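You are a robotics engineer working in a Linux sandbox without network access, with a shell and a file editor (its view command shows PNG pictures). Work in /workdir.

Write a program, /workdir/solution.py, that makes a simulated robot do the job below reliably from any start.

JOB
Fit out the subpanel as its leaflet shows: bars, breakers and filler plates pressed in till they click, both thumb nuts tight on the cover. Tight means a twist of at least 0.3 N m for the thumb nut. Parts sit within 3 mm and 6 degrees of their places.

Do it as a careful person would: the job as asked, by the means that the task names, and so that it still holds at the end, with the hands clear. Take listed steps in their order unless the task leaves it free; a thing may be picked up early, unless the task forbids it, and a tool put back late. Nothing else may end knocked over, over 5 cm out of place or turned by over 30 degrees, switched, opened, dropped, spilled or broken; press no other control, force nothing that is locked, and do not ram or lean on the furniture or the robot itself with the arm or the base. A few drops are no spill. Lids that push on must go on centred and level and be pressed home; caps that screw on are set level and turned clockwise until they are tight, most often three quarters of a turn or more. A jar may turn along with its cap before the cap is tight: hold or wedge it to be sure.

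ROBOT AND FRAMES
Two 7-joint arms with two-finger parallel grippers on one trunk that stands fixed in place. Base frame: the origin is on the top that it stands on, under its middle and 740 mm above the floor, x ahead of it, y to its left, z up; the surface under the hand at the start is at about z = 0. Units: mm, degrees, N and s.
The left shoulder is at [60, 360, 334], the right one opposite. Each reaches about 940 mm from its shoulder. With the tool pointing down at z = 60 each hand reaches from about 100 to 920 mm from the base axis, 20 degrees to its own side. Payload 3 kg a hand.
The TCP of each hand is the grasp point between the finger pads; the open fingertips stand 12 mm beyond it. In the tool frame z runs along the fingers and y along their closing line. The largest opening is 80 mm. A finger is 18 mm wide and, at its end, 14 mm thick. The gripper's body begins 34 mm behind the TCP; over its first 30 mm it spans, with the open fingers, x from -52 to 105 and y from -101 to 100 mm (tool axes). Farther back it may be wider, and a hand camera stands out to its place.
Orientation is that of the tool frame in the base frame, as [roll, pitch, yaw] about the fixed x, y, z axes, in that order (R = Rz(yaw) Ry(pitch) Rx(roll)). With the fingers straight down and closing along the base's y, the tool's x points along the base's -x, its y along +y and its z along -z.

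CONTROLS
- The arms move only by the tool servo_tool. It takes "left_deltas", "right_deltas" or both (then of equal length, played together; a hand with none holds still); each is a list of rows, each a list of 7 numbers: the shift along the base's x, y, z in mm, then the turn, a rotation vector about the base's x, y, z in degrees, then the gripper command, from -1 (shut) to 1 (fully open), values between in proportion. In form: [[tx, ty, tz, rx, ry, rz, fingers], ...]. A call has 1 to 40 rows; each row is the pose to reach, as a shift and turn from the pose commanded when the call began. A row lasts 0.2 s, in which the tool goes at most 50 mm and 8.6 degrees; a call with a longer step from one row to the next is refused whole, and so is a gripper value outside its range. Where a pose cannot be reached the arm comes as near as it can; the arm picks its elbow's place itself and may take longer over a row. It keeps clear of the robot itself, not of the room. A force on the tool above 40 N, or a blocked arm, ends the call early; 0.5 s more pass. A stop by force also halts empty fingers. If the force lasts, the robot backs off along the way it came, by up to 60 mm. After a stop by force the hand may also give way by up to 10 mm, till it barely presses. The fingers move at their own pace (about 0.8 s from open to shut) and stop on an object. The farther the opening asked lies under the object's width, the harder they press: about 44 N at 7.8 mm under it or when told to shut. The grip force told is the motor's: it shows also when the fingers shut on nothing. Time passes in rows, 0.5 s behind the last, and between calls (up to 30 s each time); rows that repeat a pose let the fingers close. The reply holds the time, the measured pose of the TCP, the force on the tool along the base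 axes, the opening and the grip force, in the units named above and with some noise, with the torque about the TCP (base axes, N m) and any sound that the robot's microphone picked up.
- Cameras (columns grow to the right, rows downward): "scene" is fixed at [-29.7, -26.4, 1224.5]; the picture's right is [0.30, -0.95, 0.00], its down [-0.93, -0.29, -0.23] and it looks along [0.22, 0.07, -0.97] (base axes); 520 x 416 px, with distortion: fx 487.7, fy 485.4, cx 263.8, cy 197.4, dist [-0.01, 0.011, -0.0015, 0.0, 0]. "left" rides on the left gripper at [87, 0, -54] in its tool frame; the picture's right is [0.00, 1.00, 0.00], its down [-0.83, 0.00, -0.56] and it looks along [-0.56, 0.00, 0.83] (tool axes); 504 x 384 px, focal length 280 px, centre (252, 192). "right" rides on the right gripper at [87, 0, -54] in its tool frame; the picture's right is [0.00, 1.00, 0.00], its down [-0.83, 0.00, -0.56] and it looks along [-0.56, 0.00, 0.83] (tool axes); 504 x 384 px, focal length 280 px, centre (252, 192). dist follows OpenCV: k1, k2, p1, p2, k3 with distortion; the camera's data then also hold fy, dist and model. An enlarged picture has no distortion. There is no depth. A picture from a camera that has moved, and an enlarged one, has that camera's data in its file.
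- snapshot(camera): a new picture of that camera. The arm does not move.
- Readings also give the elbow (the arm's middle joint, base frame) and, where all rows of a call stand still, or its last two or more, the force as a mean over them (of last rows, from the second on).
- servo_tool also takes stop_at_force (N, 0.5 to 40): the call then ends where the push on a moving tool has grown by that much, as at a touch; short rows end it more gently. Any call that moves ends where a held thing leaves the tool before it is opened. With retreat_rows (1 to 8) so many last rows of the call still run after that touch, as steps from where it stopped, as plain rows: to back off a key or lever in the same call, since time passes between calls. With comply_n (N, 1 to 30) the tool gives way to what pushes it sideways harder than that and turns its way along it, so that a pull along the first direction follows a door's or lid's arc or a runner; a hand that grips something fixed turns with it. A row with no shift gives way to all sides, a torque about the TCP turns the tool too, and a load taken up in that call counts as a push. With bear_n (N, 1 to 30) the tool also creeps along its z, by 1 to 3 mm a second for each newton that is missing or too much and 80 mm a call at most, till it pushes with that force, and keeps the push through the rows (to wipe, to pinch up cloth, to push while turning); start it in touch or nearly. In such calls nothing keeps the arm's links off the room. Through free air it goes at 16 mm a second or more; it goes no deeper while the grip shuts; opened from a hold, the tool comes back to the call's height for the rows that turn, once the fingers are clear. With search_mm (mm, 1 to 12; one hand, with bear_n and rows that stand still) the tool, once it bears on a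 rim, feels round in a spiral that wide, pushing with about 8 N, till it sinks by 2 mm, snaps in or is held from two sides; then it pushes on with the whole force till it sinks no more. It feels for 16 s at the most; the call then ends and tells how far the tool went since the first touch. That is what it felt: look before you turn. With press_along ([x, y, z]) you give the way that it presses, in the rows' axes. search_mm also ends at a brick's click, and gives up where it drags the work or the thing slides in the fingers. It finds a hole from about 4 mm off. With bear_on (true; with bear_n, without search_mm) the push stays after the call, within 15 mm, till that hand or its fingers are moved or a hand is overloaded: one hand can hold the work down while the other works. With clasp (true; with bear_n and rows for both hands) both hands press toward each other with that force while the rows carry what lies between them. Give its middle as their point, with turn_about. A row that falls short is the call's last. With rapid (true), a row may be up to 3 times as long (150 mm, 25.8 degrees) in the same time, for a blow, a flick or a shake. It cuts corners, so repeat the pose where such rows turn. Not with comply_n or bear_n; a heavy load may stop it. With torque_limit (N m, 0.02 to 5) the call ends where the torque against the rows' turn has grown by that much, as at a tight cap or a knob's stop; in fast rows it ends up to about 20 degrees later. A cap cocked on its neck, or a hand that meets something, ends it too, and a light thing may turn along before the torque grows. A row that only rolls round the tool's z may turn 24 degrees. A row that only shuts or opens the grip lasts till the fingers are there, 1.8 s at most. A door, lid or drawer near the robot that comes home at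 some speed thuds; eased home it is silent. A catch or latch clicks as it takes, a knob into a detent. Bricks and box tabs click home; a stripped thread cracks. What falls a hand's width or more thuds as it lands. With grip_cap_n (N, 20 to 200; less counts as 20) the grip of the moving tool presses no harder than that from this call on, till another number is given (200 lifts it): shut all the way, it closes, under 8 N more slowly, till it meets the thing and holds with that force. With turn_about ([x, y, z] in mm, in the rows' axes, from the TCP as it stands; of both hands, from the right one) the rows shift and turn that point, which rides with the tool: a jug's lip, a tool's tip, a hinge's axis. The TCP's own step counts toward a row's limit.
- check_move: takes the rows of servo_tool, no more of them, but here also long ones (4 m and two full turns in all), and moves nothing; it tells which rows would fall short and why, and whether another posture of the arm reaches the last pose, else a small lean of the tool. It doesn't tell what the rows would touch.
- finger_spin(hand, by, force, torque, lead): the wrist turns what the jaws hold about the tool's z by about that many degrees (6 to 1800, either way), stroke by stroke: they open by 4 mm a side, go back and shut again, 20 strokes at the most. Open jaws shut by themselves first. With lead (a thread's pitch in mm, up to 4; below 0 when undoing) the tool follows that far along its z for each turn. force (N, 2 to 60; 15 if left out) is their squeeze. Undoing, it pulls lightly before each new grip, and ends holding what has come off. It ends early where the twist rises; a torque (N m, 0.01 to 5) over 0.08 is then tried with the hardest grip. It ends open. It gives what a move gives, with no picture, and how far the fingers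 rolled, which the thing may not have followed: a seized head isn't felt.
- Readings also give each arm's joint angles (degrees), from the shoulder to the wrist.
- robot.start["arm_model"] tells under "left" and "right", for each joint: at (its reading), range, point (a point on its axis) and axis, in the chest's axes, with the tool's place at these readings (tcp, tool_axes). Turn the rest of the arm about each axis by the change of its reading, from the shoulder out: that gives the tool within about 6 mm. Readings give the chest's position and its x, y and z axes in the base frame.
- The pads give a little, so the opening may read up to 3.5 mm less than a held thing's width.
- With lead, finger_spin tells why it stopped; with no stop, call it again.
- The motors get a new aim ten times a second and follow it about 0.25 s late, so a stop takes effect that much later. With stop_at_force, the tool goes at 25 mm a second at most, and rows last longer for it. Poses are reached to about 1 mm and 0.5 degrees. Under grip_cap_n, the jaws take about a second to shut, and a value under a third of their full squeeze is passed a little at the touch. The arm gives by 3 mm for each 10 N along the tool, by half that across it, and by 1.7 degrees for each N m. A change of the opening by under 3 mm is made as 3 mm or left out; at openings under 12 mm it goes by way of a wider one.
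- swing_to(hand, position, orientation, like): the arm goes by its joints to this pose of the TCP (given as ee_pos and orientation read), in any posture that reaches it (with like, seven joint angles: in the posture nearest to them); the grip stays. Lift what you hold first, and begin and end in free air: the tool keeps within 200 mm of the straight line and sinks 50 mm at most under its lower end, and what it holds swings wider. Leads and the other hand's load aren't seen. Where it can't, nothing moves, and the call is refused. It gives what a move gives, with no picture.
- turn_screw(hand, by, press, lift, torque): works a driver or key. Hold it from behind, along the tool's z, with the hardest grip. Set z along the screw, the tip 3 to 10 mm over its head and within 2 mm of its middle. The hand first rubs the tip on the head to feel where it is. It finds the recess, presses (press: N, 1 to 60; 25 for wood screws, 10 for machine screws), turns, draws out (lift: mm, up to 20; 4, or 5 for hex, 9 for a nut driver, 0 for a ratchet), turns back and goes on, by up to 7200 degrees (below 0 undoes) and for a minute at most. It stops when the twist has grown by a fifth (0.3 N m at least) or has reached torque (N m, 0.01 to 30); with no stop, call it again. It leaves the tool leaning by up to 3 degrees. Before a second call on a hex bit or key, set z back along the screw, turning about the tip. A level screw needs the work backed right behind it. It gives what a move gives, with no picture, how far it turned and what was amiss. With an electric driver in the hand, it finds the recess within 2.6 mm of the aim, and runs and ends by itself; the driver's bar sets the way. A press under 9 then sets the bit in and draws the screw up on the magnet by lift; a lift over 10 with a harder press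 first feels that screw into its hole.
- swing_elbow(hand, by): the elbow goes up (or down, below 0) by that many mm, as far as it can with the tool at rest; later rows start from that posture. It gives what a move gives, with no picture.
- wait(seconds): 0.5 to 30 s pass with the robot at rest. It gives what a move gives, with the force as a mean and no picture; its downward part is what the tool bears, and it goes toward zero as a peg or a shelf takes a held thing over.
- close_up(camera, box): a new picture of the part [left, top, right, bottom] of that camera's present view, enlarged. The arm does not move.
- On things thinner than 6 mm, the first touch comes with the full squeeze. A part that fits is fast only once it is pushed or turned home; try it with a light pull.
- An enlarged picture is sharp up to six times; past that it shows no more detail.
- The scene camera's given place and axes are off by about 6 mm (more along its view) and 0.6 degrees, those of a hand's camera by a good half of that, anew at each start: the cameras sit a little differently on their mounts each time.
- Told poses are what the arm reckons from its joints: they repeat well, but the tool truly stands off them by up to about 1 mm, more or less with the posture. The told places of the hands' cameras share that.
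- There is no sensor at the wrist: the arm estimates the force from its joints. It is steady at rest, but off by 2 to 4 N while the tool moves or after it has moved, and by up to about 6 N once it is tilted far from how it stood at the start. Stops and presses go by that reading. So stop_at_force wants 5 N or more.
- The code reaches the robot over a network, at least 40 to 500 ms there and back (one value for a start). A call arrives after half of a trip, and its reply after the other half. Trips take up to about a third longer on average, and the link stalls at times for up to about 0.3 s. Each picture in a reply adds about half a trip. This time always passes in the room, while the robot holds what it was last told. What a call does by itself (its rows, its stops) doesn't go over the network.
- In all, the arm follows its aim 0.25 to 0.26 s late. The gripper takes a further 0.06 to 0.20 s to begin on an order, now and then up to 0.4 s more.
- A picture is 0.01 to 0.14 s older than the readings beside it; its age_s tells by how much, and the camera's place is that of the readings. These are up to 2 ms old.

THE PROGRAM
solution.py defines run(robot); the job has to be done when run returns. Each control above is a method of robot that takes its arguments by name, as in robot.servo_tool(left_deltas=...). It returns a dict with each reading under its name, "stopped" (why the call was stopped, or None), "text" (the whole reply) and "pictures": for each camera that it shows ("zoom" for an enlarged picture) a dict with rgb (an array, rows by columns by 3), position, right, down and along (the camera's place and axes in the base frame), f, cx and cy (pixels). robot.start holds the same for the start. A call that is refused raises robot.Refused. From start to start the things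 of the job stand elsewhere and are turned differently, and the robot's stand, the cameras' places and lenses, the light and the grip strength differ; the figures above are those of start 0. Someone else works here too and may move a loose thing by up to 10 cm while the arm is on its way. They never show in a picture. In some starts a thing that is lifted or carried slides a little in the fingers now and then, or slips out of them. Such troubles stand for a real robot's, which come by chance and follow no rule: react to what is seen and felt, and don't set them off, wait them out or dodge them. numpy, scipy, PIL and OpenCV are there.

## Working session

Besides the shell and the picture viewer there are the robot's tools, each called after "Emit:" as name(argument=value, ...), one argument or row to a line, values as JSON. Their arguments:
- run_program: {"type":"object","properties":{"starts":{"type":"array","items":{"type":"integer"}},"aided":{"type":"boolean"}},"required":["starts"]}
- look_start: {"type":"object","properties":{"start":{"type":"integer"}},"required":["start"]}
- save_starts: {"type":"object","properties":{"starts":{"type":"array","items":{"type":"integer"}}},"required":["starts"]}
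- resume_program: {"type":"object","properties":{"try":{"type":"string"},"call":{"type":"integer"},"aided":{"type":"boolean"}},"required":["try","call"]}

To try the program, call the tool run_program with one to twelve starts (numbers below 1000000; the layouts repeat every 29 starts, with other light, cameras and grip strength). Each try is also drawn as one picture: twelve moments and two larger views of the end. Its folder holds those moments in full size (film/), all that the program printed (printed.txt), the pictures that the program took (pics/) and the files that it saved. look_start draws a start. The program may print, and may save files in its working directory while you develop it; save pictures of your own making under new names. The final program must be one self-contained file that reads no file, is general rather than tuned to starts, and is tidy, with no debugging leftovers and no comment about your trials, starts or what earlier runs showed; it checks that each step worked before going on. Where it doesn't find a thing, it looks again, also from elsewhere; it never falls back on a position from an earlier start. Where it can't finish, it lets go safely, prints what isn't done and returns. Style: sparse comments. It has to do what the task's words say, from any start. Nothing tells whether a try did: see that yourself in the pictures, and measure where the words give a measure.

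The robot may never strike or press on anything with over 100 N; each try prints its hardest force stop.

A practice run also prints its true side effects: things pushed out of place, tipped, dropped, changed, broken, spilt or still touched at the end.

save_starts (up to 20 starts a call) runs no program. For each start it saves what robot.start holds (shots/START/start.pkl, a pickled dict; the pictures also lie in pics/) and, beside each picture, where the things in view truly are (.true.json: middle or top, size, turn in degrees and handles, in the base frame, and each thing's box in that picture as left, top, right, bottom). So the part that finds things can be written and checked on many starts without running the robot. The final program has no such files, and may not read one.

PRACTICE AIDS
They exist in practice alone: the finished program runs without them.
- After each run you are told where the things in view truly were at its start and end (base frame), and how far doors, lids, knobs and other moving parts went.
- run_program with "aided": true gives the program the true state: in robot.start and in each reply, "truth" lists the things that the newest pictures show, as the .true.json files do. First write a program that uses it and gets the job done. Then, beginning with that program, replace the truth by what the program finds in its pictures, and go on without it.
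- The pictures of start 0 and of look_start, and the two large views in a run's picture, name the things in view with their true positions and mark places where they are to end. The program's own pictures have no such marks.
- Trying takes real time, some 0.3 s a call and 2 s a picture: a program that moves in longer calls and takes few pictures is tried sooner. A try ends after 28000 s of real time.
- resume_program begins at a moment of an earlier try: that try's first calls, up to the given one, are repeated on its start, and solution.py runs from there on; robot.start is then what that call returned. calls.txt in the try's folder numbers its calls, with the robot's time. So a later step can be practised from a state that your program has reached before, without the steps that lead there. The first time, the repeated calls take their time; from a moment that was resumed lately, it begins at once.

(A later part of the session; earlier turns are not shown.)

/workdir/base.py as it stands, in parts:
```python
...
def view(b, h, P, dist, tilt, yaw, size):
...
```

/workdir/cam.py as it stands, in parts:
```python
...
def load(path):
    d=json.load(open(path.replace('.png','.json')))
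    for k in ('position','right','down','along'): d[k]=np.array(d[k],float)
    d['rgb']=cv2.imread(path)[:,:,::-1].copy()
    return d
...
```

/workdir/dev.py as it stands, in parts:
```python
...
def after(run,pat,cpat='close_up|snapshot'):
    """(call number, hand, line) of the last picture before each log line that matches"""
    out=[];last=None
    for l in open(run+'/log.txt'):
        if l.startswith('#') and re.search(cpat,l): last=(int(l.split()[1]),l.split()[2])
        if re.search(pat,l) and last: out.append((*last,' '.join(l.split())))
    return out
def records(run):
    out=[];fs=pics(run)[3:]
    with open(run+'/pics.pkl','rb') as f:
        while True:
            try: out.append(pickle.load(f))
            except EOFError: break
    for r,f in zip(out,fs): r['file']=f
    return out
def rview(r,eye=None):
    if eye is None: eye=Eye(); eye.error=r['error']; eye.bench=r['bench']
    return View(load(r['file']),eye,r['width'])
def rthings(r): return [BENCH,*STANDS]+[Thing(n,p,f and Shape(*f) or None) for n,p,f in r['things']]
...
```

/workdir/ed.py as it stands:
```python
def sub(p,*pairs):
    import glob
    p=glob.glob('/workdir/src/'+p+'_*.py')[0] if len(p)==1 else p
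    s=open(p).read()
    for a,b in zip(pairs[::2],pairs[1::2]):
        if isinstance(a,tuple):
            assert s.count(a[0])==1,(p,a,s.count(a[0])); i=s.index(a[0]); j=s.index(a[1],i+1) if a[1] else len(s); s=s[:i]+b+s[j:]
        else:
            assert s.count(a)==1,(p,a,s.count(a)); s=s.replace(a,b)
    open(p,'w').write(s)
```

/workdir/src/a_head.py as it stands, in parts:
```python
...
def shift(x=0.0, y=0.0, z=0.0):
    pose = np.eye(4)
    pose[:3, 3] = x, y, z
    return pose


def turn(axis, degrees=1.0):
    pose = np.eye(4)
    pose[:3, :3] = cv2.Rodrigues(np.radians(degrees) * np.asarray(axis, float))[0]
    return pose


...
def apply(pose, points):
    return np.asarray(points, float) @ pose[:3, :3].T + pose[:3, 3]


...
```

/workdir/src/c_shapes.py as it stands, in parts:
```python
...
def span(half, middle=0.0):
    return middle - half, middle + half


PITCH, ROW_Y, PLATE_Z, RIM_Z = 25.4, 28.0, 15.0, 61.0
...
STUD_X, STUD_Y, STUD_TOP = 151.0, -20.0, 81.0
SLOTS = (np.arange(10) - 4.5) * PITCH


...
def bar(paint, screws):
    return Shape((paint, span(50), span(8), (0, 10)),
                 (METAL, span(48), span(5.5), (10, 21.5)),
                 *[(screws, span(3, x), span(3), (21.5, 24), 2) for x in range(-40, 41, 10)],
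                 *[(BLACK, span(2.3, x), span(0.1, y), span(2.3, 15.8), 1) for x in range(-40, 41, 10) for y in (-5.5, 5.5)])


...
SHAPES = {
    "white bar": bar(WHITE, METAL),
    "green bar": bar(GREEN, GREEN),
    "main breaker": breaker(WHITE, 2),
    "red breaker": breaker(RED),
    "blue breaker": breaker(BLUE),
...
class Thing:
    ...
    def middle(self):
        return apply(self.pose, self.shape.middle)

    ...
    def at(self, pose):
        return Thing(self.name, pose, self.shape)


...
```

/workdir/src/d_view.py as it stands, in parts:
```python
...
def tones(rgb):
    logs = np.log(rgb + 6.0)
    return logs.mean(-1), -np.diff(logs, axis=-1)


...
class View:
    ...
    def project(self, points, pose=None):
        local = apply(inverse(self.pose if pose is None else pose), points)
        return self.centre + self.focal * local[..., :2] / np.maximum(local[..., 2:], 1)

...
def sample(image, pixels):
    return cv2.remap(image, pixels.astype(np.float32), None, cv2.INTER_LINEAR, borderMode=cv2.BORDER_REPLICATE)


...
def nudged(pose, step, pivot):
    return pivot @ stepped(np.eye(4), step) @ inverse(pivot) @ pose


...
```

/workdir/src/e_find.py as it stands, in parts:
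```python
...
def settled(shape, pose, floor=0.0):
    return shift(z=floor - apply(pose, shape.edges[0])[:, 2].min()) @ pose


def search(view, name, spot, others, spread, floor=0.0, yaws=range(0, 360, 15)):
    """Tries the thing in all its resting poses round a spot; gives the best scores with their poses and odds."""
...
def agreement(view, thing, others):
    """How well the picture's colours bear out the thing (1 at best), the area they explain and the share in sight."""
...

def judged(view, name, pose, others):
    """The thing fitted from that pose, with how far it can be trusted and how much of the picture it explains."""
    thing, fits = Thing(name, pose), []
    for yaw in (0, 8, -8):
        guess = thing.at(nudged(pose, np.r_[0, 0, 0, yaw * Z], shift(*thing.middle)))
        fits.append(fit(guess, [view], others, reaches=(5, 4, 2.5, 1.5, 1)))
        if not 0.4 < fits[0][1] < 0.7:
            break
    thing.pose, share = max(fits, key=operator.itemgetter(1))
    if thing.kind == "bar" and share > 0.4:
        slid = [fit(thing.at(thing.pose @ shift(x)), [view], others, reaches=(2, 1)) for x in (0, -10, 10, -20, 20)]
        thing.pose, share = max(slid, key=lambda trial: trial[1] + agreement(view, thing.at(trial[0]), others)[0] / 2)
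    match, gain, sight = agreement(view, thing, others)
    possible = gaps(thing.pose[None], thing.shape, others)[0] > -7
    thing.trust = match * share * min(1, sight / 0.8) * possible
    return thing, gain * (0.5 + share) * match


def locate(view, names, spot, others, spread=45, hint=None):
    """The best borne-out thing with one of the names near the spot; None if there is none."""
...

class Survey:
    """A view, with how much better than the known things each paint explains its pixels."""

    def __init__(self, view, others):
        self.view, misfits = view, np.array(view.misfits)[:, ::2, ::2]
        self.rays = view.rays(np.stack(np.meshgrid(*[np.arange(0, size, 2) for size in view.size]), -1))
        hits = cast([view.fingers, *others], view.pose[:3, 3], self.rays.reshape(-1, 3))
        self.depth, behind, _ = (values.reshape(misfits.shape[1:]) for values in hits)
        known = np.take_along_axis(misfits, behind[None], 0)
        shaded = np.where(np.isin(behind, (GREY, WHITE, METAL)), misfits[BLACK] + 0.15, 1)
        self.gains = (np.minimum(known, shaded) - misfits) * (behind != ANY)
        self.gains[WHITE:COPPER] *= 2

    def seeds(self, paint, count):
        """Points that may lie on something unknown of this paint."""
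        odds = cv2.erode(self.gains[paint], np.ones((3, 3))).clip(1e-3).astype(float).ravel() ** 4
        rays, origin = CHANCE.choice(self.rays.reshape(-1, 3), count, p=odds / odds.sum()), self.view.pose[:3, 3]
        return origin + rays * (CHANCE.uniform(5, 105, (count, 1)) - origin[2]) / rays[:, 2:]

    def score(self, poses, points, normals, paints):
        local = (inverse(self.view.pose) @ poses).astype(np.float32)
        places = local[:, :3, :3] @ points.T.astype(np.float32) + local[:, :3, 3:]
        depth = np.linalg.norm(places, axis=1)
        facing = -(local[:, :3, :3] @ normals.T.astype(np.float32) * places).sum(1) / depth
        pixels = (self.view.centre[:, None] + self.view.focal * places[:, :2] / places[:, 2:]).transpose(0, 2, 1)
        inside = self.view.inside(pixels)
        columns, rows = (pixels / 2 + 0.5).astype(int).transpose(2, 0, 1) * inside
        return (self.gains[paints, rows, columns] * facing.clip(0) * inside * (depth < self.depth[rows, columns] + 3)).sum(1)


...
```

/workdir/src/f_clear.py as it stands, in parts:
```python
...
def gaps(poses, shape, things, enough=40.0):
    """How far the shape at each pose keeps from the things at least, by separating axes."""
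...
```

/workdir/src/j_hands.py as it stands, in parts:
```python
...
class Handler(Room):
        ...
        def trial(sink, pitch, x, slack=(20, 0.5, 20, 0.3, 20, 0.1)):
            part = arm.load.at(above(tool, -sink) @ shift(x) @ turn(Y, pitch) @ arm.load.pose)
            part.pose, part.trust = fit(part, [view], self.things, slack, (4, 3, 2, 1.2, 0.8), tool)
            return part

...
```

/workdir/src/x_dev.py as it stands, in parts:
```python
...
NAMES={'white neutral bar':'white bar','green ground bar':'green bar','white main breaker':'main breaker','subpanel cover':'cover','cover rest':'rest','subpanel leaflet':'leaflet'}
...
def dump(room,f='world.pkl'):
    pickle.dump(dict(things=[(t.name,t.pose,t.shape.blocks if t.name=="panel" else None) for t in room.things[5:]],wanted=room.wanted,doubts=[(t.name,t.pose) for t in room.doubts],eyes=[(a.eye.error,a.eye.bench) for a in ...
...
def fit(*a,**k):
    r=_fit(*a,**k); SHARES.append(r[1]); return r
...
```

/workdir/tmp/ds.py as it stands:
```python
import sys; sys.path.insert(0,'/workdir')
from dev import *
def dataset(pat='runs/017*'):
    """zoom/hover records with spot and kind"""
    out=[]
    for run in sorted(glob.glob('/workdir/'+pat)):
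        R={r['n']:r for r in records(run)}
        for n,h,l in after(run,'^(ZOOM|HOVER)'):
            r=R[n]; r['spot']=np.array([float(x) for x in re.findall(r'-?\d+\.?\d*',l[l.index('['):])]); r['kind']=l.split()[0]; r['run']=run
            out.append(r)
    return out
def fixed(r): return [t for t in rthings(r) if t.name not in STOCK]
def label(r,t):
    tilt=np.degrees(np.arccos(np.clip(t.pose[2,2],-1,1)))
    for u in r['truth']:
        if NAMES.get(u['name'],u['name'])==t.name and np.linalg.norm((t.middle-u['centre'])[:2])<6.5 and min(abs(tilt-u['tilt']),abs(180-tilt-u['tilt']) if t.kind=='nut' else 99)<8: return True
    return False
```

View /workdir/tmp/a.png

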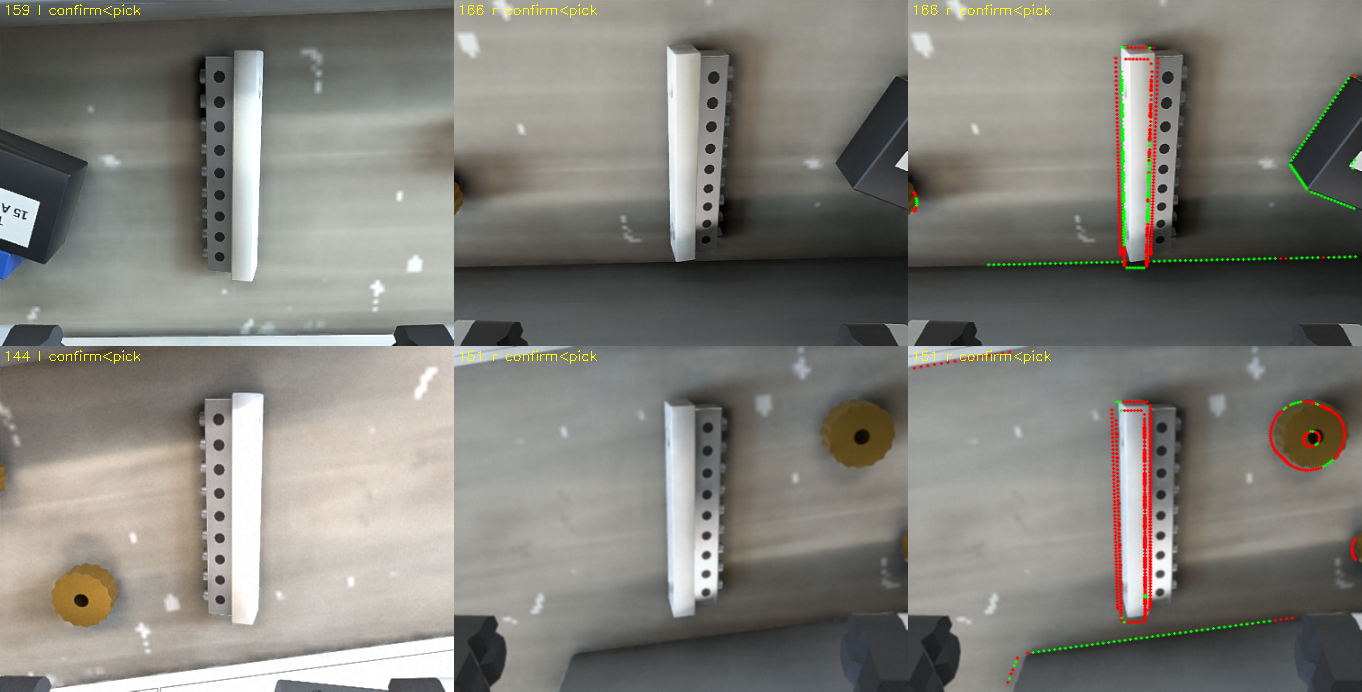

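```bash
cd /workdir && export OMP_NUM_THREADS=1; cat > tmp/b1.py <<'E'
import sys; sys.path.insert(0,'/workdir/tmp')
from ds import *
D=[]
for run in sorted(glob.glob('runs/028*')+glob.glob('runs/030*')):
    R={r['n']:r for r in records(run)}; cnt=collections.Counter()
    for n,h,l in after(run,'^   locate.*\\[.*bar.*\\] +\\[.*->'):
        r=R.get(n)
        if r is None: continue
        names=eval(re.search(r"\['.*?'\]",l)[0]); spot=np.array([float(x) for x in re.findall(r'-?\d+\.?\d*',l.split("']")[1].split('->')[0])])
        r['true']=[t for t in r['truth'] if NAMES.get(t['name']) in names and np.linalg.norm((spot-t['centre'])[:2])<55]
        key=(tuple(names),bool(r['true']),r['who'][:9]); cnt[key]+=1
        if cnt[key]>(5 if r['true'] else 2): continue
        r['run']=run; r['spot']=spot; r['names']=names; D.append(r)
pickle.dump(D,open('tmp/bars.pkl','wb')); print(len(D),sum(bool(r['true']) for r in D))
E
python3 tmp/b1.py; cat > tmp/b2.py <<'E'
import sys; sys.path.insert(0,'/workdir/tmp')
from ds import *
from multiprocessing import Pool
D=pickle.load(open('tmp/bars.pkl','rb'))
def one(r):
    v=rview(r); T=[t for t in rthings(r) if not(t.name in r['names'] and np.linalg.norm((t.middle-r['spot'])[:2])<12)]
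    t=locate(v,r['names'],r['spot'],T,30 if 'confirm' in r['who'] else 45)
    k=('ok' if label(r,t) else 'WRONG' if r['true'] else 'FALSE') if t else 'MISS' if r['true'] else 'none'
    return k,t and (t.name,t.pose,t.trust)
with Pool(2) as p: O=p.map(one,D,4)
pickle.dump(O,open('tmp/bars_out.pkl','wb'))
print(collections.Counter(o[0] for o in O)); print('trust ok',np.quantile([o[1][2] for o in O if o[0]=='ok'],[0,.05,.25,.5]))
for i,(r,(k,t)) in enumerate(zip(D,O)):
    if k.isupper(): print(i,k,r['run'][-3:],r['n'],r['who'][5:9],[(u['name'][:7],u['centre'][:2],u['tilt']) for u in r['true']],t and (t[0][:7],Thing(*t[:2]).middle.round().tolist(),round(float(t[2]),2)))
E
time python3 tmp/b2.py | cut -c1-150
```

```text
299 251
Counter({'ok': 223, 'none': 48, 'MISS': 15, 'WRONG': 13})
trust ok [0.43 0.56 0.69 0.77]
25 MISS 106 107 take [('green g', [425.0, 3.0], 102)] None
33 WRONG 106 171 conf [('white n', [463.0, 211.0], 102)] ('white b', [464.0, 212.0, 12.0], 0.44)
52 MISS t90 107 take [('green g', [502.0, -4.0], 102)] None
57 MISS t90 138 conf [('white n', [452.0, 200.0], 102)] None
86 WRONG t94 145 conf [('white n', [506.0, 265.0], 102)] ('white b', [507.0, 262.0, 12.0], 0.37)
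119 WRONG t98 188 conf [('white n', [521.0, -340.0], 0)] ('white b', [504.0, -341.0, 12.0], 0.69)
129 MISS t99 103 take [('white m', [182.0, 260.0], 90)] None
134 MISS t99 189 conf [('white n', [473.0, 219.0], 0)] None
164 MISS 103 96 take [('white n', [488.0, 290.0], 102)] None
171 WRONG 103 144 conf [('white n', [488.0, 290.0], 102)] ('white b', [490.0, 296.0, 12.0], 0.46)
173 WRONG 103 158 conf [('white n', [488.0, 290.0], 102)] ('white b', [489.0, 296.0, 12.0], 0.48)
174 WRONG 103 165 conf [('white n', [488.0, 290.0], 102)] ('white b', [480.0, 298.0, 12.0], 0.52)
176 MISS 103 196 take [('white n', [489.0, 290.0], 102)] None
190 MISS 104 201 conf [('green g', [474.0, -26.0], 102)] None
192 MISS 104 228 conf [('green g', [472.0, 73.0], 102)] None
231 MISS 110 127 take [('white n', [478.0, 113.0], 102)] None
232 MISS 110 130 take [('white n', [478.0, 113.0], 102)] None
236 WRONG 110 159 conf [('white n', [478.0, 113.0], 102)] ('white b', [478.0, 120.0, 12.0], 0.43)
237 WRONG 110 166 conf [('white n', [478.0, 113.0], 102)] ('white b', [497.0, 119.0, 12.0], 0.47)
238 MISS 110 170 conf [('white n', [478.0, 113.0], 102)] None
239 WRONG 110 174 conf [('white n', [478.0, 113.0], 102)] ('white b', [476.0, 121.0, 12.0], 0.43)
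240 WRONG 110 187 take [('white n', [478.0, 113.0], 102)] ('white b', [478.0, 123.0, 12.0], 0.44)
241 MISS 110 191 conf [('white n', [478.0, 113.0], 102)] None
249 WRONG 111 158 conf [('white n', [493.0, 295.0], 102)] ('white b', [492.0, 281.0, 7.0], 0.44)
266 MISS 112 139 conf [('white n', [432.0, 236.0], 94)] None
269 MISS 112 165 take [('white n', [464.0, 292.0], 92)] None
270 WRONG 112 169 take [('white n', [464.0, 292.0], 92)] ('white b', [464.0, 293.0, 7.0], 0.59)
271 WRONG 112 173 conf [('white n', [464.0, 292.0], 92)] ('white b', [464.0, 292.0, 7.0], 0.61)
real	4m16.459s
user	8m23.229s
sys	0m3.024s
```

```bash
cd /workdir && export OMP_NUM_THREADS=1; python3 - <<'E'
from ed import sub
sub('e',('def judged(','class Survey'),'''def holes_seen(view, poses):
    """For each pose of a bar, how clearly its row of dark holes shows in the picture, from 0 to 1."""
    marks = np.array([(x + along, 5.5, 15.8 + up) for x in SCREWS for along, up in ((0, 0), (-4.5, 0), (4.5, 0), (0, -4), (0, 4))])
    sides = np.sign(((view.pose[:3, 3] - poses[:, :3, 3]) * poses[:, :3, 1]).sum(1))
    points = np.where(sides[:, None, None] > 0, marks, marks * (1, -1, 1)) @ poses[:, :3, :3].transpose(0, 2, 1) + poses[:, None, :3, 3]
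    light = tones(sample(view.smooth, view.project(points)))[0].reshape(len(poses), len(SCREWS), -1)
    return np.clip((light[..., 1:].min(2) - light[..., 0]) / 0.25, 0, 1).mean(1)


def lying_bars(view, name, spot, spread):
    """The two poses of a bar on its side that the clearest row of holes near the spot allows, if there is such a row."""
    lying = settled(SHAPES[name], turn(X, 102))
    hole, ticks = apply(lying, (0, 5.5, 15.8)), np.arange(-spread - 10, spread + 10, 0.8)
    plane = np.stack(np.meshgrid(spot[0] + ticks, spot[1] + ticks, hole[2:]), -1)[:, :, 0]
    light = tones(sample(view.smooth, view.project(plane)))[0]
    dips = cv2.erode(light, cv2.circle(np.zeros((11, 11), np.uint8), (5, 5), 5, 1)) - light
    turns = np.array([turn(Z, yaw) @ shift(*-hole) @ lying for yaw in range(0, 360, 2)]).reshape(2, -1, 4, 4)
    poses = np.concatenate([shift(*place) @ turns for place in plane.reshape(-1, 3)[np.argsort(-dips.ravel())[:150]]], 1)
    seen = holes_seen(view, poses[0])
    return poses[:, seen.argmax()] if seen.max() > 0.6 else []


def judged(view, name, pose, others):
    """The thing fitted from that pose, with how far it can be trusted and how much of the picture it explains."""
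    thing, fits, holes = Thing(name, pose), [], 0.0
    for yaw in (0, 8, -8):
        guess = thing.at(nudged(pose, np.r_[0, 0, 0, yaw * Z], shift(*thing.middle)))
        fits.append(fit(guess, [view], others, reaches=(5, 4, 2.5, 1.5, 1)))
        if not 0.4 < fits[0][1] < 0.7:
            break
    thing.pose, share = max(fits, key=operator.itemgetter(1))
    if thing.kind == "bar":
        guesses = [pose] + [thing.pose @ shift(x) for x in (0, -10, 10, -20, 20) if share > 0.4]
        fits = [fit(thing.at(guess), [view], others, reaches=(2, 1)) for guess in guesses]
        thing.pose, share, holes = max(((*trial, holes_seen(view, trial[0][None])[0]) for trial in fits),
                                       key=lambda trial: trial[1] + trial[2] + agreement(view, thing.at(trial[0]), others)[0] / 2)
    match, gain, sight = agreement(view, thing, others)
    possible = gaps(thing.pose[None], thing.shape, others)[0] > -7
    thing.trust = match * max(share, holes) * min(1, sight / 0.8) * possible
    return thing, (gain + 2000 * holes ** 2) * (0.5 + share) * match


def locate(view, names, spot, others, spread=45, hint=None):
    """The best borne-out thing with one of the names near the spot; None if there is none."""
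    best, most = None, 0.0
    for name in names:
        found = search(view, name, spot, others, spread)
        guesses = [(pose, odds) for score, pose, odds in found[:4] if score > max(50, 0.6 * found[0][0])]
        if name.endswith("bar"):
            guesses += [(pose, 1) for pose in lying_bars(view, name, spot, spread)]
        for pose, odds in guesses + ([] if hint is None else [(hint.pose, 1.05)]):
            thing, merit = judged(view, name, pose, others)
            if thing.trust > (np.clip(0.6 * hint.trust, 0.18, 0.3) if odds > 1 else 0.42) and merit * odds > most:
                best, most, thing.trust = thing, merit * odds, thing.trust * min(1, odds)
    return best


''')
sub('c','''span(3), (21.5, 24), 2) for x in range(-40, 41, 10)]''','''span(3), (21.5, 24), 2) for x in SCREWS]''','''for x in range(-40, 41, 10) for y''','''for x in SCREWS for y''','''SLOTS = (np.arange(10) - 4.5) * PITCH
''','''SLOTS, SCREWS = (np.arange(10) - 4.5) * PITCH, range(-40, 41, 10)
''')
E
time python3 tmp/b2.py | cut -c1-150
```

```text
Counter({'ok': 242, 'none': 48, 'WRONG': 5, 'MISS': 4})
trust ok [0.44 0.6  0.75 0.86]
25 MISS 106 107 take [('green g', [425.0, 3.0], 102)] None
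52 MISS t90 107 take [('green g', [502.0, -4.0], 102)] None
129 MISS t99 103 take [('white m', [182.0, 260.0], 90)] None
162 WRONG 102 244 take [('green g', [579.0, -341.0], 0)] ('green b', [581.0, -345.0, 7.0], 0.47)
192 MISS 104 228 conf [('green g', [472.0, 73.0], 102)] None
266 WRONG 112 139 conf [('white n', [432.0, 236.0], 94)] ('white b', [426.0, 238.0, 12.0], 0.77)
269 WRONG 112 165 take [('white n', [464.0, 292.0], 92)] ('white b', [464.0, 293.0, 7.0], 0.91)
270 WRONG 112 169 take [('white n', [464.0, 292.0], 92)] ('white b', [464.0, 293.0, 7.0], 0.91)
271 WRONG 112 173 conf [('white n', [464.0, 292.0], 92)] ('white b', [464.0, 292.0, 7.0], 0.92)
real	7m13.528s
user	14m8.059s
sys	0m8.477s
```

```bash
cd /workdir && ls && wc -l src/*.py && cat build.sh
```

```text
__pycache__
at.sh
ba.py
bak
base.py
build.sh
cam.py
dev.py
ed.py
fs.py
lg.sh
lg2.sh
log.txt
mont.py
ns.py
pics
pics.pkl
runs
shots
show.py
sm.py
solution.py
src
start0
tmp
vw.py
    71 src/a_head.py
    81 src/b_kin.py
   210 src/c_shapes.py
   228 src/d_view.py
   248 src/e_find.py
    42 src/f_clear.py
   264 src/g_arm.py
   184 src/h_room.py
   237 src/i_grasp.py
   184 src/j_hands.py
   259 src/k_job.py
   106 src/x_dev.py
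  2114 total
#!/bin/bash
# build.sh            -> final solution.py ; build.sh dev [exp.py] -> with logging (+ experiment's run())
cd /workdir
if [ "$1" = dev ]; then cat src/[a-w]_*.py src/x_dev.py $2 > solution.py; else cat src/[a-w]_*.py > solution.py; fi
python3 -m py_compile solution.py && wc -l solution.py
```

```bash
cd /workdir && cat src/a_head.py src/f_clear.py src/i_grasp.py
```

```text
"""Fits out the subpanel with two arms: bars, breakers, cover, thumb nuts and filler plates."""
import collections
import contextlib
import functools
import itertools
import operator
import re
from dataclasses import dataclass, field

import cv2
import numpy as np
from scipy.sparse.csgraph import dijkstra
from scipy.spatial.transform import Rotation

X, Y, Z = np.eye(3)
HANDS = ("left", "right")
CHANCE = np.random.default_rng(0)


# ---------------------------------------------------------------- poses (4 x 4, mm and degrees)

def shift(x=0.0, y=0.0, z=0.0):
    pose = np.eye(4)
    pose[:3, 3] = x, y, z
    return pose


def turn(axis, degrees=1.0):
    pose = np.eye(4)
    pose[:3, :3] = cv2.Rodrigues(np.radians(degrees) * np.asarray(axis, float))[0]
    return pose


def inverse(pose):
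    out = np.eye(4)
    out[:3, :3] = pose[:3, :3].T
    out[:3, 3] = -pose[:3, :3].T @ pose[:3, 3]
    return out


def apply(pose, points):
    return np.asarray(points, float) @ pose[:3, :3].T + pose[:3, 3]


def between(start, end):
    """Shift and rotation vector, in base axes, that lead from one pose to the other."""
    spin = Rotation.from_matrix(end[:3, :3] @ start[:3, :3].T).as_rotvec(degrees=True)
    return np.r_[end[:3, 3] - start[:3, 3], spin]


def stepped(pose, step):
    out = turn(step[3:]) @ pose
    out[:3, 3] = pose[:3, 3] + step[:3]
    return out


def apart(a, b):
    step = between(a, b)
    return np.linalg.norm(step[:3]), np.linalg.norm(step[3:])


def unit(v):
    v = np.asarray(v, float)
    return v / (np.linalg.norm(v, axis=-1, keepdims=True) + 1e-12)


def above(pose, height):
    return shift(z=height) @ pose


DOWN = turn(Y, 180)


# ---------------------------------------------------------------- clearance

@functools.lru_cache(maxsize=None)
def gripper(opening):
    """The hand and its wrist in the tool frame."""
    return Shape(*finger_blocks(opening),
                 (ANY, span(18), span(100), (-42, -34)), (ANY, span(20.5), span(102), (-64, -42)),
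                 (ANY, span(25), span(104), (-110, -64)), (ANY, (-53, -20), span(18), (-84, -45)),
                 (ANY, (74, 107), span(14), (-84, -48)), (ANY, (20, 80), span(6), (-105, -68)),
                 (ANY, span(33), (-90, 0), (-156, -112)), (ANY, span(8), (0, 104), (-130, -110)),
                 (ANY, span(46), span(46), (-290, -108), 2))


def extent(axes, halves, curved):
    parts = np.abs(axes) * halves[:, None]
    return (parts * ~curved[:, None]).sum(2) + np.linalg.norm(parts * curved[:, None], axis=2)


def gaps(poses, shape, things, enough=40.0):
    """How far the shape at each pose keeps from the things at least, by separating axes."""
    least = np.full(len(poses), float(enough))
    middles, halves, curved = shape.solids
    places = poses[:, :3, :3] @ shape.middle + poses[:, :3, 3]
    for thing in things:
        near = np.flatnonzero(np.linalg.norm(places - thing.middle, axis=1) < shape.radius + thing.shape.radius + least)
        local = inverse(thing.pose) @ poses[near]
        frames = local[:, :3, :3].transpose(0, 2, 1)
        their_middles, their_halves, their_curved = thing.shape.solids
        offsets = (middles @ frames + local[:, None, :3, 3])[:, :, None] - their_middles
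        rough = (np.abs(offsets) - (halves @ np.abs(frames))[:, :, None] - their_halves).max(3)
        index, own, their = np.nonzero(rough < least[near, None, None])
        offset, frame = offsets[index, own, their][:, None], frames[index]
        closest = offset - np.clip(offset @ frame.transpose(0, 2, 1), -halves[own, None], halves[own, None]) @ frame
        crossed = np.cross(np.eye(3)[:, None], frame[:, None]).reshape(-1, 9, 3)
        axes = np.concatenate([np.broadcast_to(np.eye(3), frame.shape), frame, crossed, closest * their_curved[their, None]], 1)
        axes = np.where(np.abs(axes).max(2, keepdims=True) > 1e-4, unit(axes), Z)
        gap = (np.abs((axes * offset).sum(2)) - extent(axes, their_halves[their], their_curved[their])
               - extent(axes @ frame.transpose(0, 2, 1), halves[own], curved[own]))
        np.minimum.at(least, near[index], gap.max(1))
    return least


# ---------------------------------------------------------------- grasps

HOVER, MOST_LEAN = 100.0, 55.0
SKEWS = (-15, 15, -30, 30, -45, 45)
COST = operator.attrgetter("cost")


@dataclass(eq=False)
class Grasp:
    """The tool's pose in a part's frame; jaws that come down askew turn the part till they have the `square` grasp."""
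    pose: np.ndarray
    width: float
    cost: float = 0.0
    sure: bool = True
    square: "Grasp" = None

    def opening(self, spare):
        return min(80, round(self.width + spare))


@dataclass
class Hold:
    """A grasp that an arm can take on a part at a pose."""
    cost: float
    arm: Arm
    grasp: Grasp
    pose: np.ndarray


def pinches(part):
    """Closing line, width, middle, how far the fingertips may pass the middle, and cost."""
    if part.kind == "breaker":
        half = part.shape.halves[0, 0]
        across = [(X, 2 * half, middle, 20, 0.3) for middle in ((0, 0, 42), (0, -14, 26), (0, 14, 26))]
        return across + [pinch for deep, cost in ((half - 2.5, 0), (8 - half, 2)) for pinch in (
            (Y, 46, (0, 0, 54), (deep, 9, 9), cost), (Z, 58, (0, 17, 29), (deep, 10, 10), cost + 0.5),
            *[(Z, 44, (0, y, 22), (deep, 9, 9), cost + 1) for y in (-34, 34)])]
    if part.kind == "bar":
        return ([(Y, 16, (x, 0, 8), (20, 20, 6), abs(x) / 40) for x in (0, -12, 12, -24, 24, -40, 40)]
                + [(Z, 24, (x, 0, 12), (20, 5.4, 20), abs(x) / 80) for x in (0, -20, 20, -38, 38)])
    if part.kind == "plate":
        return [(Y, 28, (0, 0, 20), 9, 0), (X, 10, (0, 0, 20), 9, 1), (Y, 56, (0, 0, 9), 7, 1)]
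    if part.kind == "nut":
        return [(turn(Z, yaw)[:3, 0], 26.6, (0, 0, 12), (11, 11, deep), cost) for yaw in range(0, 180, 30) for deep, cost in ((8, 0), (3.5, 1))]
    return [(Y, 14, (0, -21, 14), (20, 20, 9), 0)]


@functools.lru_cache(maxsize=None)
def grasps(name):
    part, found = Thing(name, np.eye(4)), []
    for closing, width, middle, limits, cost in pinches(part):
        for angle, side in itertools.product(range(0, 360, 15), (1, -1)):
            back = np.round(turn(closing, angle)[:3, :3] @ (X if closing[2] else Z), 9)
            pose = np.eye(4)
            pose[:3, :3] = np.transpose([np.cross(back, side * closing), side * closing, -back])
            pose[:3, 3] = middle + np.sign(back) * np.maximum(0, np.abs(pose[:3, :3]) @ (9, 0, 12) - limits)
            if gaps(pose[None], gripper(round(width) + 4), [part])[0] > 0.5:
                end_on = part.kind == "bar" and abs(pose[0, :3] @ unit(Eye.MOUNT[:3, 3])) > 0.92
                found.append(Grasp(pose, width, cost + 1.5 * end_on))
    return found


def top_grasps(part, skews=(0,)):
    """The grasps straight from above, turned by these angles."""
    pose = squared(part)
    return [Grasp(grasp.pose @ turn(Z, skew), (grasp.width + 14 + abs(skew) / 3.5) / np.cos(np.radians(skew)) - 16,
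                  grasp.cost + 3 + abs(skew) / 12, square=grasp) if skew else grasp
            for grasp in grasps(part.name) if leans((pose @ grasp.pose)[None])[0] < 7
            for skew in skews if not skew or part.kind == "bar" and abs(grasp.pose[0, 3]) < 22]


def can_seat(part, grasp):
    """Whether the tool stands straight, central and deep enough on the part to put it in."""
    widths, lean, aside, height = {"bar": ((16,), 20, 30, 18), "breaker": ((46,), 8, 6, 67), "plate": ((10, 28), 8, 6, 27),
                                   "nut": ((26.6,), 4, 3, 25), "cover": ((14,), 36, 25, 32)}[part.kind]
    x, _, z = grasp.pose[:3, 3]
    return grasp.sure and grasp.width in widths and leans(grasp.pose[None])[0] < lean and abs(x) < aside and z < height


@functools.lru_cache(maxsize=None)
def stands_it_up(name, grasp):
    """Whether a part held so can be set upright on the bench."""
    tools = np.array(twins(Thing(name, np.eye(4)))) @ grasp.pose
    return ((leans(tools) < MOST_LEAN) & (gaps(tools, gripper(grasp.opening(14)), [BENCH]) > 0.8)).any()


def leans(tools):
    return np.degrees(np.arccos(np.clip(-tools[:, 2, 2], -1, 1)))


def squared(part):
    """The pose that a leaning bar takes as the jaws shut on it."""
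    if part.kind != "bar" or abs(part.pose[2, 2]) > 0.5:
        return part.pose
    up = part.pose[:3, 2]
    return nudged(part.pose, np.r_[0, 0, 0, unit(np.cross(Z, up)) * np.degrees(np.arcsin(up[2]))], shift(*part.middle))


def standoff(tools):
    """Where a leaning tool comes down, before it goes in sideways."""
    poses = np.array(tools)
    poses[..., :2, 3] -= 7 * poses[..., :2, 2]
    return poses


def approaches(arm, tools):
    """Postures above the tool poses from which the arm can come straight down, and their cost."""
    joints, cost = arm.postures(above(standoff(tools), HOVER), 3)
    lower, strain = arm.chain.solve(tools, joints, 12, 0)
    return joints, np.where(arm.room(lower, working=True) > 8, np.sqrt(np.maximum(cost, strain)), np.inf)


def blind(tools, around):
    """Whether the camera, from above each tool pose, fails to show where the fingers are to go."""
    cameras = above(standoff(tools), HOVER) @ Eye.MOUNT
    sight = tools[:, :3, 3] - cameras[:, :3, 3]
    line = cameras[:, None, :3, 3] + np.linspace(0.4, 0.85, 10)[:, None] * sight[:, None]
    return (np.min([thing.distance(line) for thing in around], (0, 2)) < 8) | ((unit(sight) * cameras[:, :3, 2]).sum(1) < 0.93)


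def holds(arms, choices, around, spare, margin):
    """The pairs of part pose and grasp that each arm can get to, with the jaws `spare` mm wider than the part."""
    if not choices:
        return []
    tools = np.array([pose @ grasp.pose for pose, grasp in choices])
    lean = leans(tools)
    openings, gap = np.array([grasp.opening(spare) for _, grasp in choices]), np.full(len(tools), -np.inf)
    for opening in np.unique(openings[lean < MOST_LEAN]):
        some = np.flatnonzero((openings == opening) & (lean < MOST_LEAN))
        some = some[gaps(tools[some], gripper(opening), [BENCH]) > min(margin, 0.8)]
        path = np.concatenate([tools[some], *[above(standoff(tools[some]), rise) for rise in (0, 25, 55)]])
        gap[some] = gaps(path, gripper(opening), [thing for thing in around if thing is not BENCH], 12).reshape(4, -1).min(0)
    clear, found = np.flatnonzero(gap > margin), []
    for arm in arms if len(clear) else ():
        far = np.linalg.norm(tools[clear, :2, 3] - arm.chain.points[0, :2], axis=1)
        cost = 0.7 * approaches(arm, tools[clear])[1] + (lean[clear] / 45) ** 2 + ((12 - gap[clear]) / 7) ** 2 + (far / 800) ** 4
        cost += 1.5 * blind(tools[clear], around)
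        for tool in arm.failed:
            cost += 3 * np.exp(-np.sum(((tools[clear] - tool) / (0.6, 0.6, 0.6, 25)) ** 2, (1, 2)))
        found += [Hold(value + choices[k][1].cost, arm, choices[k][1], choices[k][0]) for k, value in zip(clear, cost) if value < np.inf]
    return sorted(found, key=COST)


def picks(arms, part, choices, around, margin):
    """The holds on a part where it lies, with room for it to turn as the jaws shut."""
    pose, solid = squared(part), [thing for thing in around if thing is not BENCH]
    turned = np.array([pose @ grasp.pose @ inverse((grasp.square or grasp).pose) for grasp in choices]).reshape(-1, 4, 4)
    room = gaps(turned, part.shape, solid, 5)
    return holds(arms, [(pose, grasp) for grasp, gap in zip(choices, room) if gap > 3 or not grasp.square], around, 16, margin)


def presses(part, spread):
    """Ways to set the fingertips on top of a part, as grasps; only spread fingers can steer it."""
    pose = squared(part)
    points = apply(pose, part.shape.edges[0])
    top = apply(inverse(pose), points[points[:, 2] > points[:, 2].max() - 1.5])
    size = np.ptp(top, axis=0)
    middle = apply(pose, np.clip(part.shape.middle, top.min(0) + size / 4, top.max(0) - size / 4))
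    along, free = pose[:3, size.argmax()], np.clip(size.max() - 45, 0, 50)
    if spread:
        ways = itertools.product((0,), np.add.outer((0, 180), (0, -7, 7, -14, 14)).ravel(), (0, -15, 15, -30, 30), (0,) * bool(free > 20))
    else:
        ways = itertools.product({0, -0.6 * free, 0.6 * free}, range(0, 360, 15), (0, -20, 20, -40, 40), (0, -15, 15))
    found = []
    for offset, yaw, lean, roll in ways:
        tool = turn(Z, np.degrees(np.arctan2(along[1], along[0])) + 90 + yaw) @ turn(X, roll) @ turn(Y, lean) @ DOWN
        tool = shift(*middle + offset * along) @ tool @ shift(*np.sign(tool[2, :2].round(3)) * (9, 13), -12)
        askew = spread * abs((yaw + 90) % 180 - 90)
        if not (lean and roll):
            found.append(Grasp(inverse(pose) @ tool, spread * (free - askew), (abs(lean) + abs(roll)) / 12 + askew / 14))
    return found


def slide_path(arms, part, press, around):
    """Poses through which a press takes a part to where it can be picked up; searched wave by wave on a lattice."""
    arm, pivot, solid = press.arm, shift(*part.middle), [thing for thing in around if thing is not BENCH]
    least = min(4, gaps(press.pose[None], part.shape, solid)[0] - 1)
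    ends = [grasp for grasp in top_grasps(part, (0, -30, 30)) if part.kind != "bar" or not grasp.pose[0, 3]]
    steps = sorted(itertools.product((0, -1, 1), (0, -1, 1), (0, -1, 1) if press.grasp.width else (0,)), key=np.count_nonzero)
    paths, wave, found = {(0, 0, 0): []}, {(0, 0, 0): approaches(arm, (press.pose @ press.grasp.pose)[None])[0][0]}, []
    for count in range(28):
        fresh = {}
        for step, (cell, joints) in itertools.product(steps, wave.items()):
            x, y, yaw = near = tuple(map(operator.add, cell, step))
            if near not in paths and abs(yaw) < 8:
                paths[near], fresh[near] = [*paths[cell], nudged(press.pose, np.array([12 * x, 12 * y, 0, 0, 0, 12 * yaw]), pivot)], joints
        if not fresh or len(paths) > 6000:
            break
        poses = np.array([paths[cell][-1] for cell in fresh])
        joints, strain = arm.chain.solve(poses @ press.grasp.pose, list(fresh.values()), 6, 0)
        clear = (np.isfinite(strain) & (arm.room(joints, working=True) > 8) & (gaps(poses, part.shape, solid, 5) > least)
                 & (gaps(poses @ press.grasp.pose, gripper(press.grasp.opening(0)), solid, 5) > 2.5))
        wave = dict(itertools.compress(zip(fresh, joints), clear))
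        room = np.max([gaps(poses[clear] @ grasp.pose, gripper(grasp.opening(16)), solid, 15) - 3 * bool(grasp.square) for grasp in ends], 0)
        for k in np.argsort(-room)[:min(40, (room > 4).sum()):8]:
            path = paths[list(wave)[k]]
            if picks(arms, part.at(path[-1]), ends, around, 4):
                found.append((room[k] - 1.5 * count, path))
                break
        if len(found) > 2:
            break
    return max(found, key=operator.itemgetter(0))[1] if found else None


def best_drag(arms, part, around):
    """A press on a part that cannot be grasped where it lies, and the way to slide it."""
    for spread in (True, False) if top_grasps(part) else ():
        starts = holds(arms, [(squared(part), press) for press in presses(part, spread)], around, 0, 2.5)
        for press in starts[:3] + starts[3:60:10]:
            if path := slide_path(arms, part, press, around):
                return press, path


@functools.lru_cache(maxsize=None)
def elbow_room(giving, taking):
    """How far two hands on the same part keep apart while one comes and the other goes."""
    poses = [inverse(giving.pose @ shift(z=-back)) @ taking.pose @ shift(z=-out) for back, out in ((0, 0), (0, 30), (0, 60), (30, 0), (60, 0))]
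    return gaps(np.array(poses), gripper(taking.opening(20)), [Thing("hand", np.eye(4), gripper(giving.opening(14)))]).min()


def meetings(giver, taking, spot):
    """Poses and postures, the handiest first, in which the giver offers its load to the other hand, held back from it."""
    offer = giver.load.pose @ taking.pose @ shift(z=-70)
    mean = Z + offer[:3, 2]
    level = np.eye(4)
    level[:3, :3] = Rotation.align_vectors([-Z, X], [unit(mean) if np.linalg.norm(mean) > 0.2 else -X, unit(Z - offer[:3, 2])])[0].as_matrix()
    tools = np.array([shift(spot[0], spot[1], height) @ turn(Z, yaw) @ turn(Y, pitch) @ level
                      for height in (150, 230) for yaw in range(0, 360, 30) for pitch in (0, -20, 20)])
    (own, cost), (their, their_cost) = giver.postures(tools, 20), giver.other.postures(tools @ offer, 20)
    closer, strain = giver.other.chain.solve(tools @ offer @ shift(z=70), their, 12, 0)
    cost = cost + np.maximum(their_cost, strain) + giver.chain.solve(tools @ shift(z=-70), own, 12, 0)[1] + tools[:, 2, 3] / 150
    cost[gaps(tools @ offer @ shift(z=70), gripper(60), giver.things) < 15] = np.inf
    for k in np.argsort(cost)[:np.isfinite(cost).sum()]:
        if giver.other.room(np.array([their[k], closer[k]]), own[k], working=True).min() > 25:
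            yield (tools[k], own[k]), (tools[k] @ offer, their[k])
```

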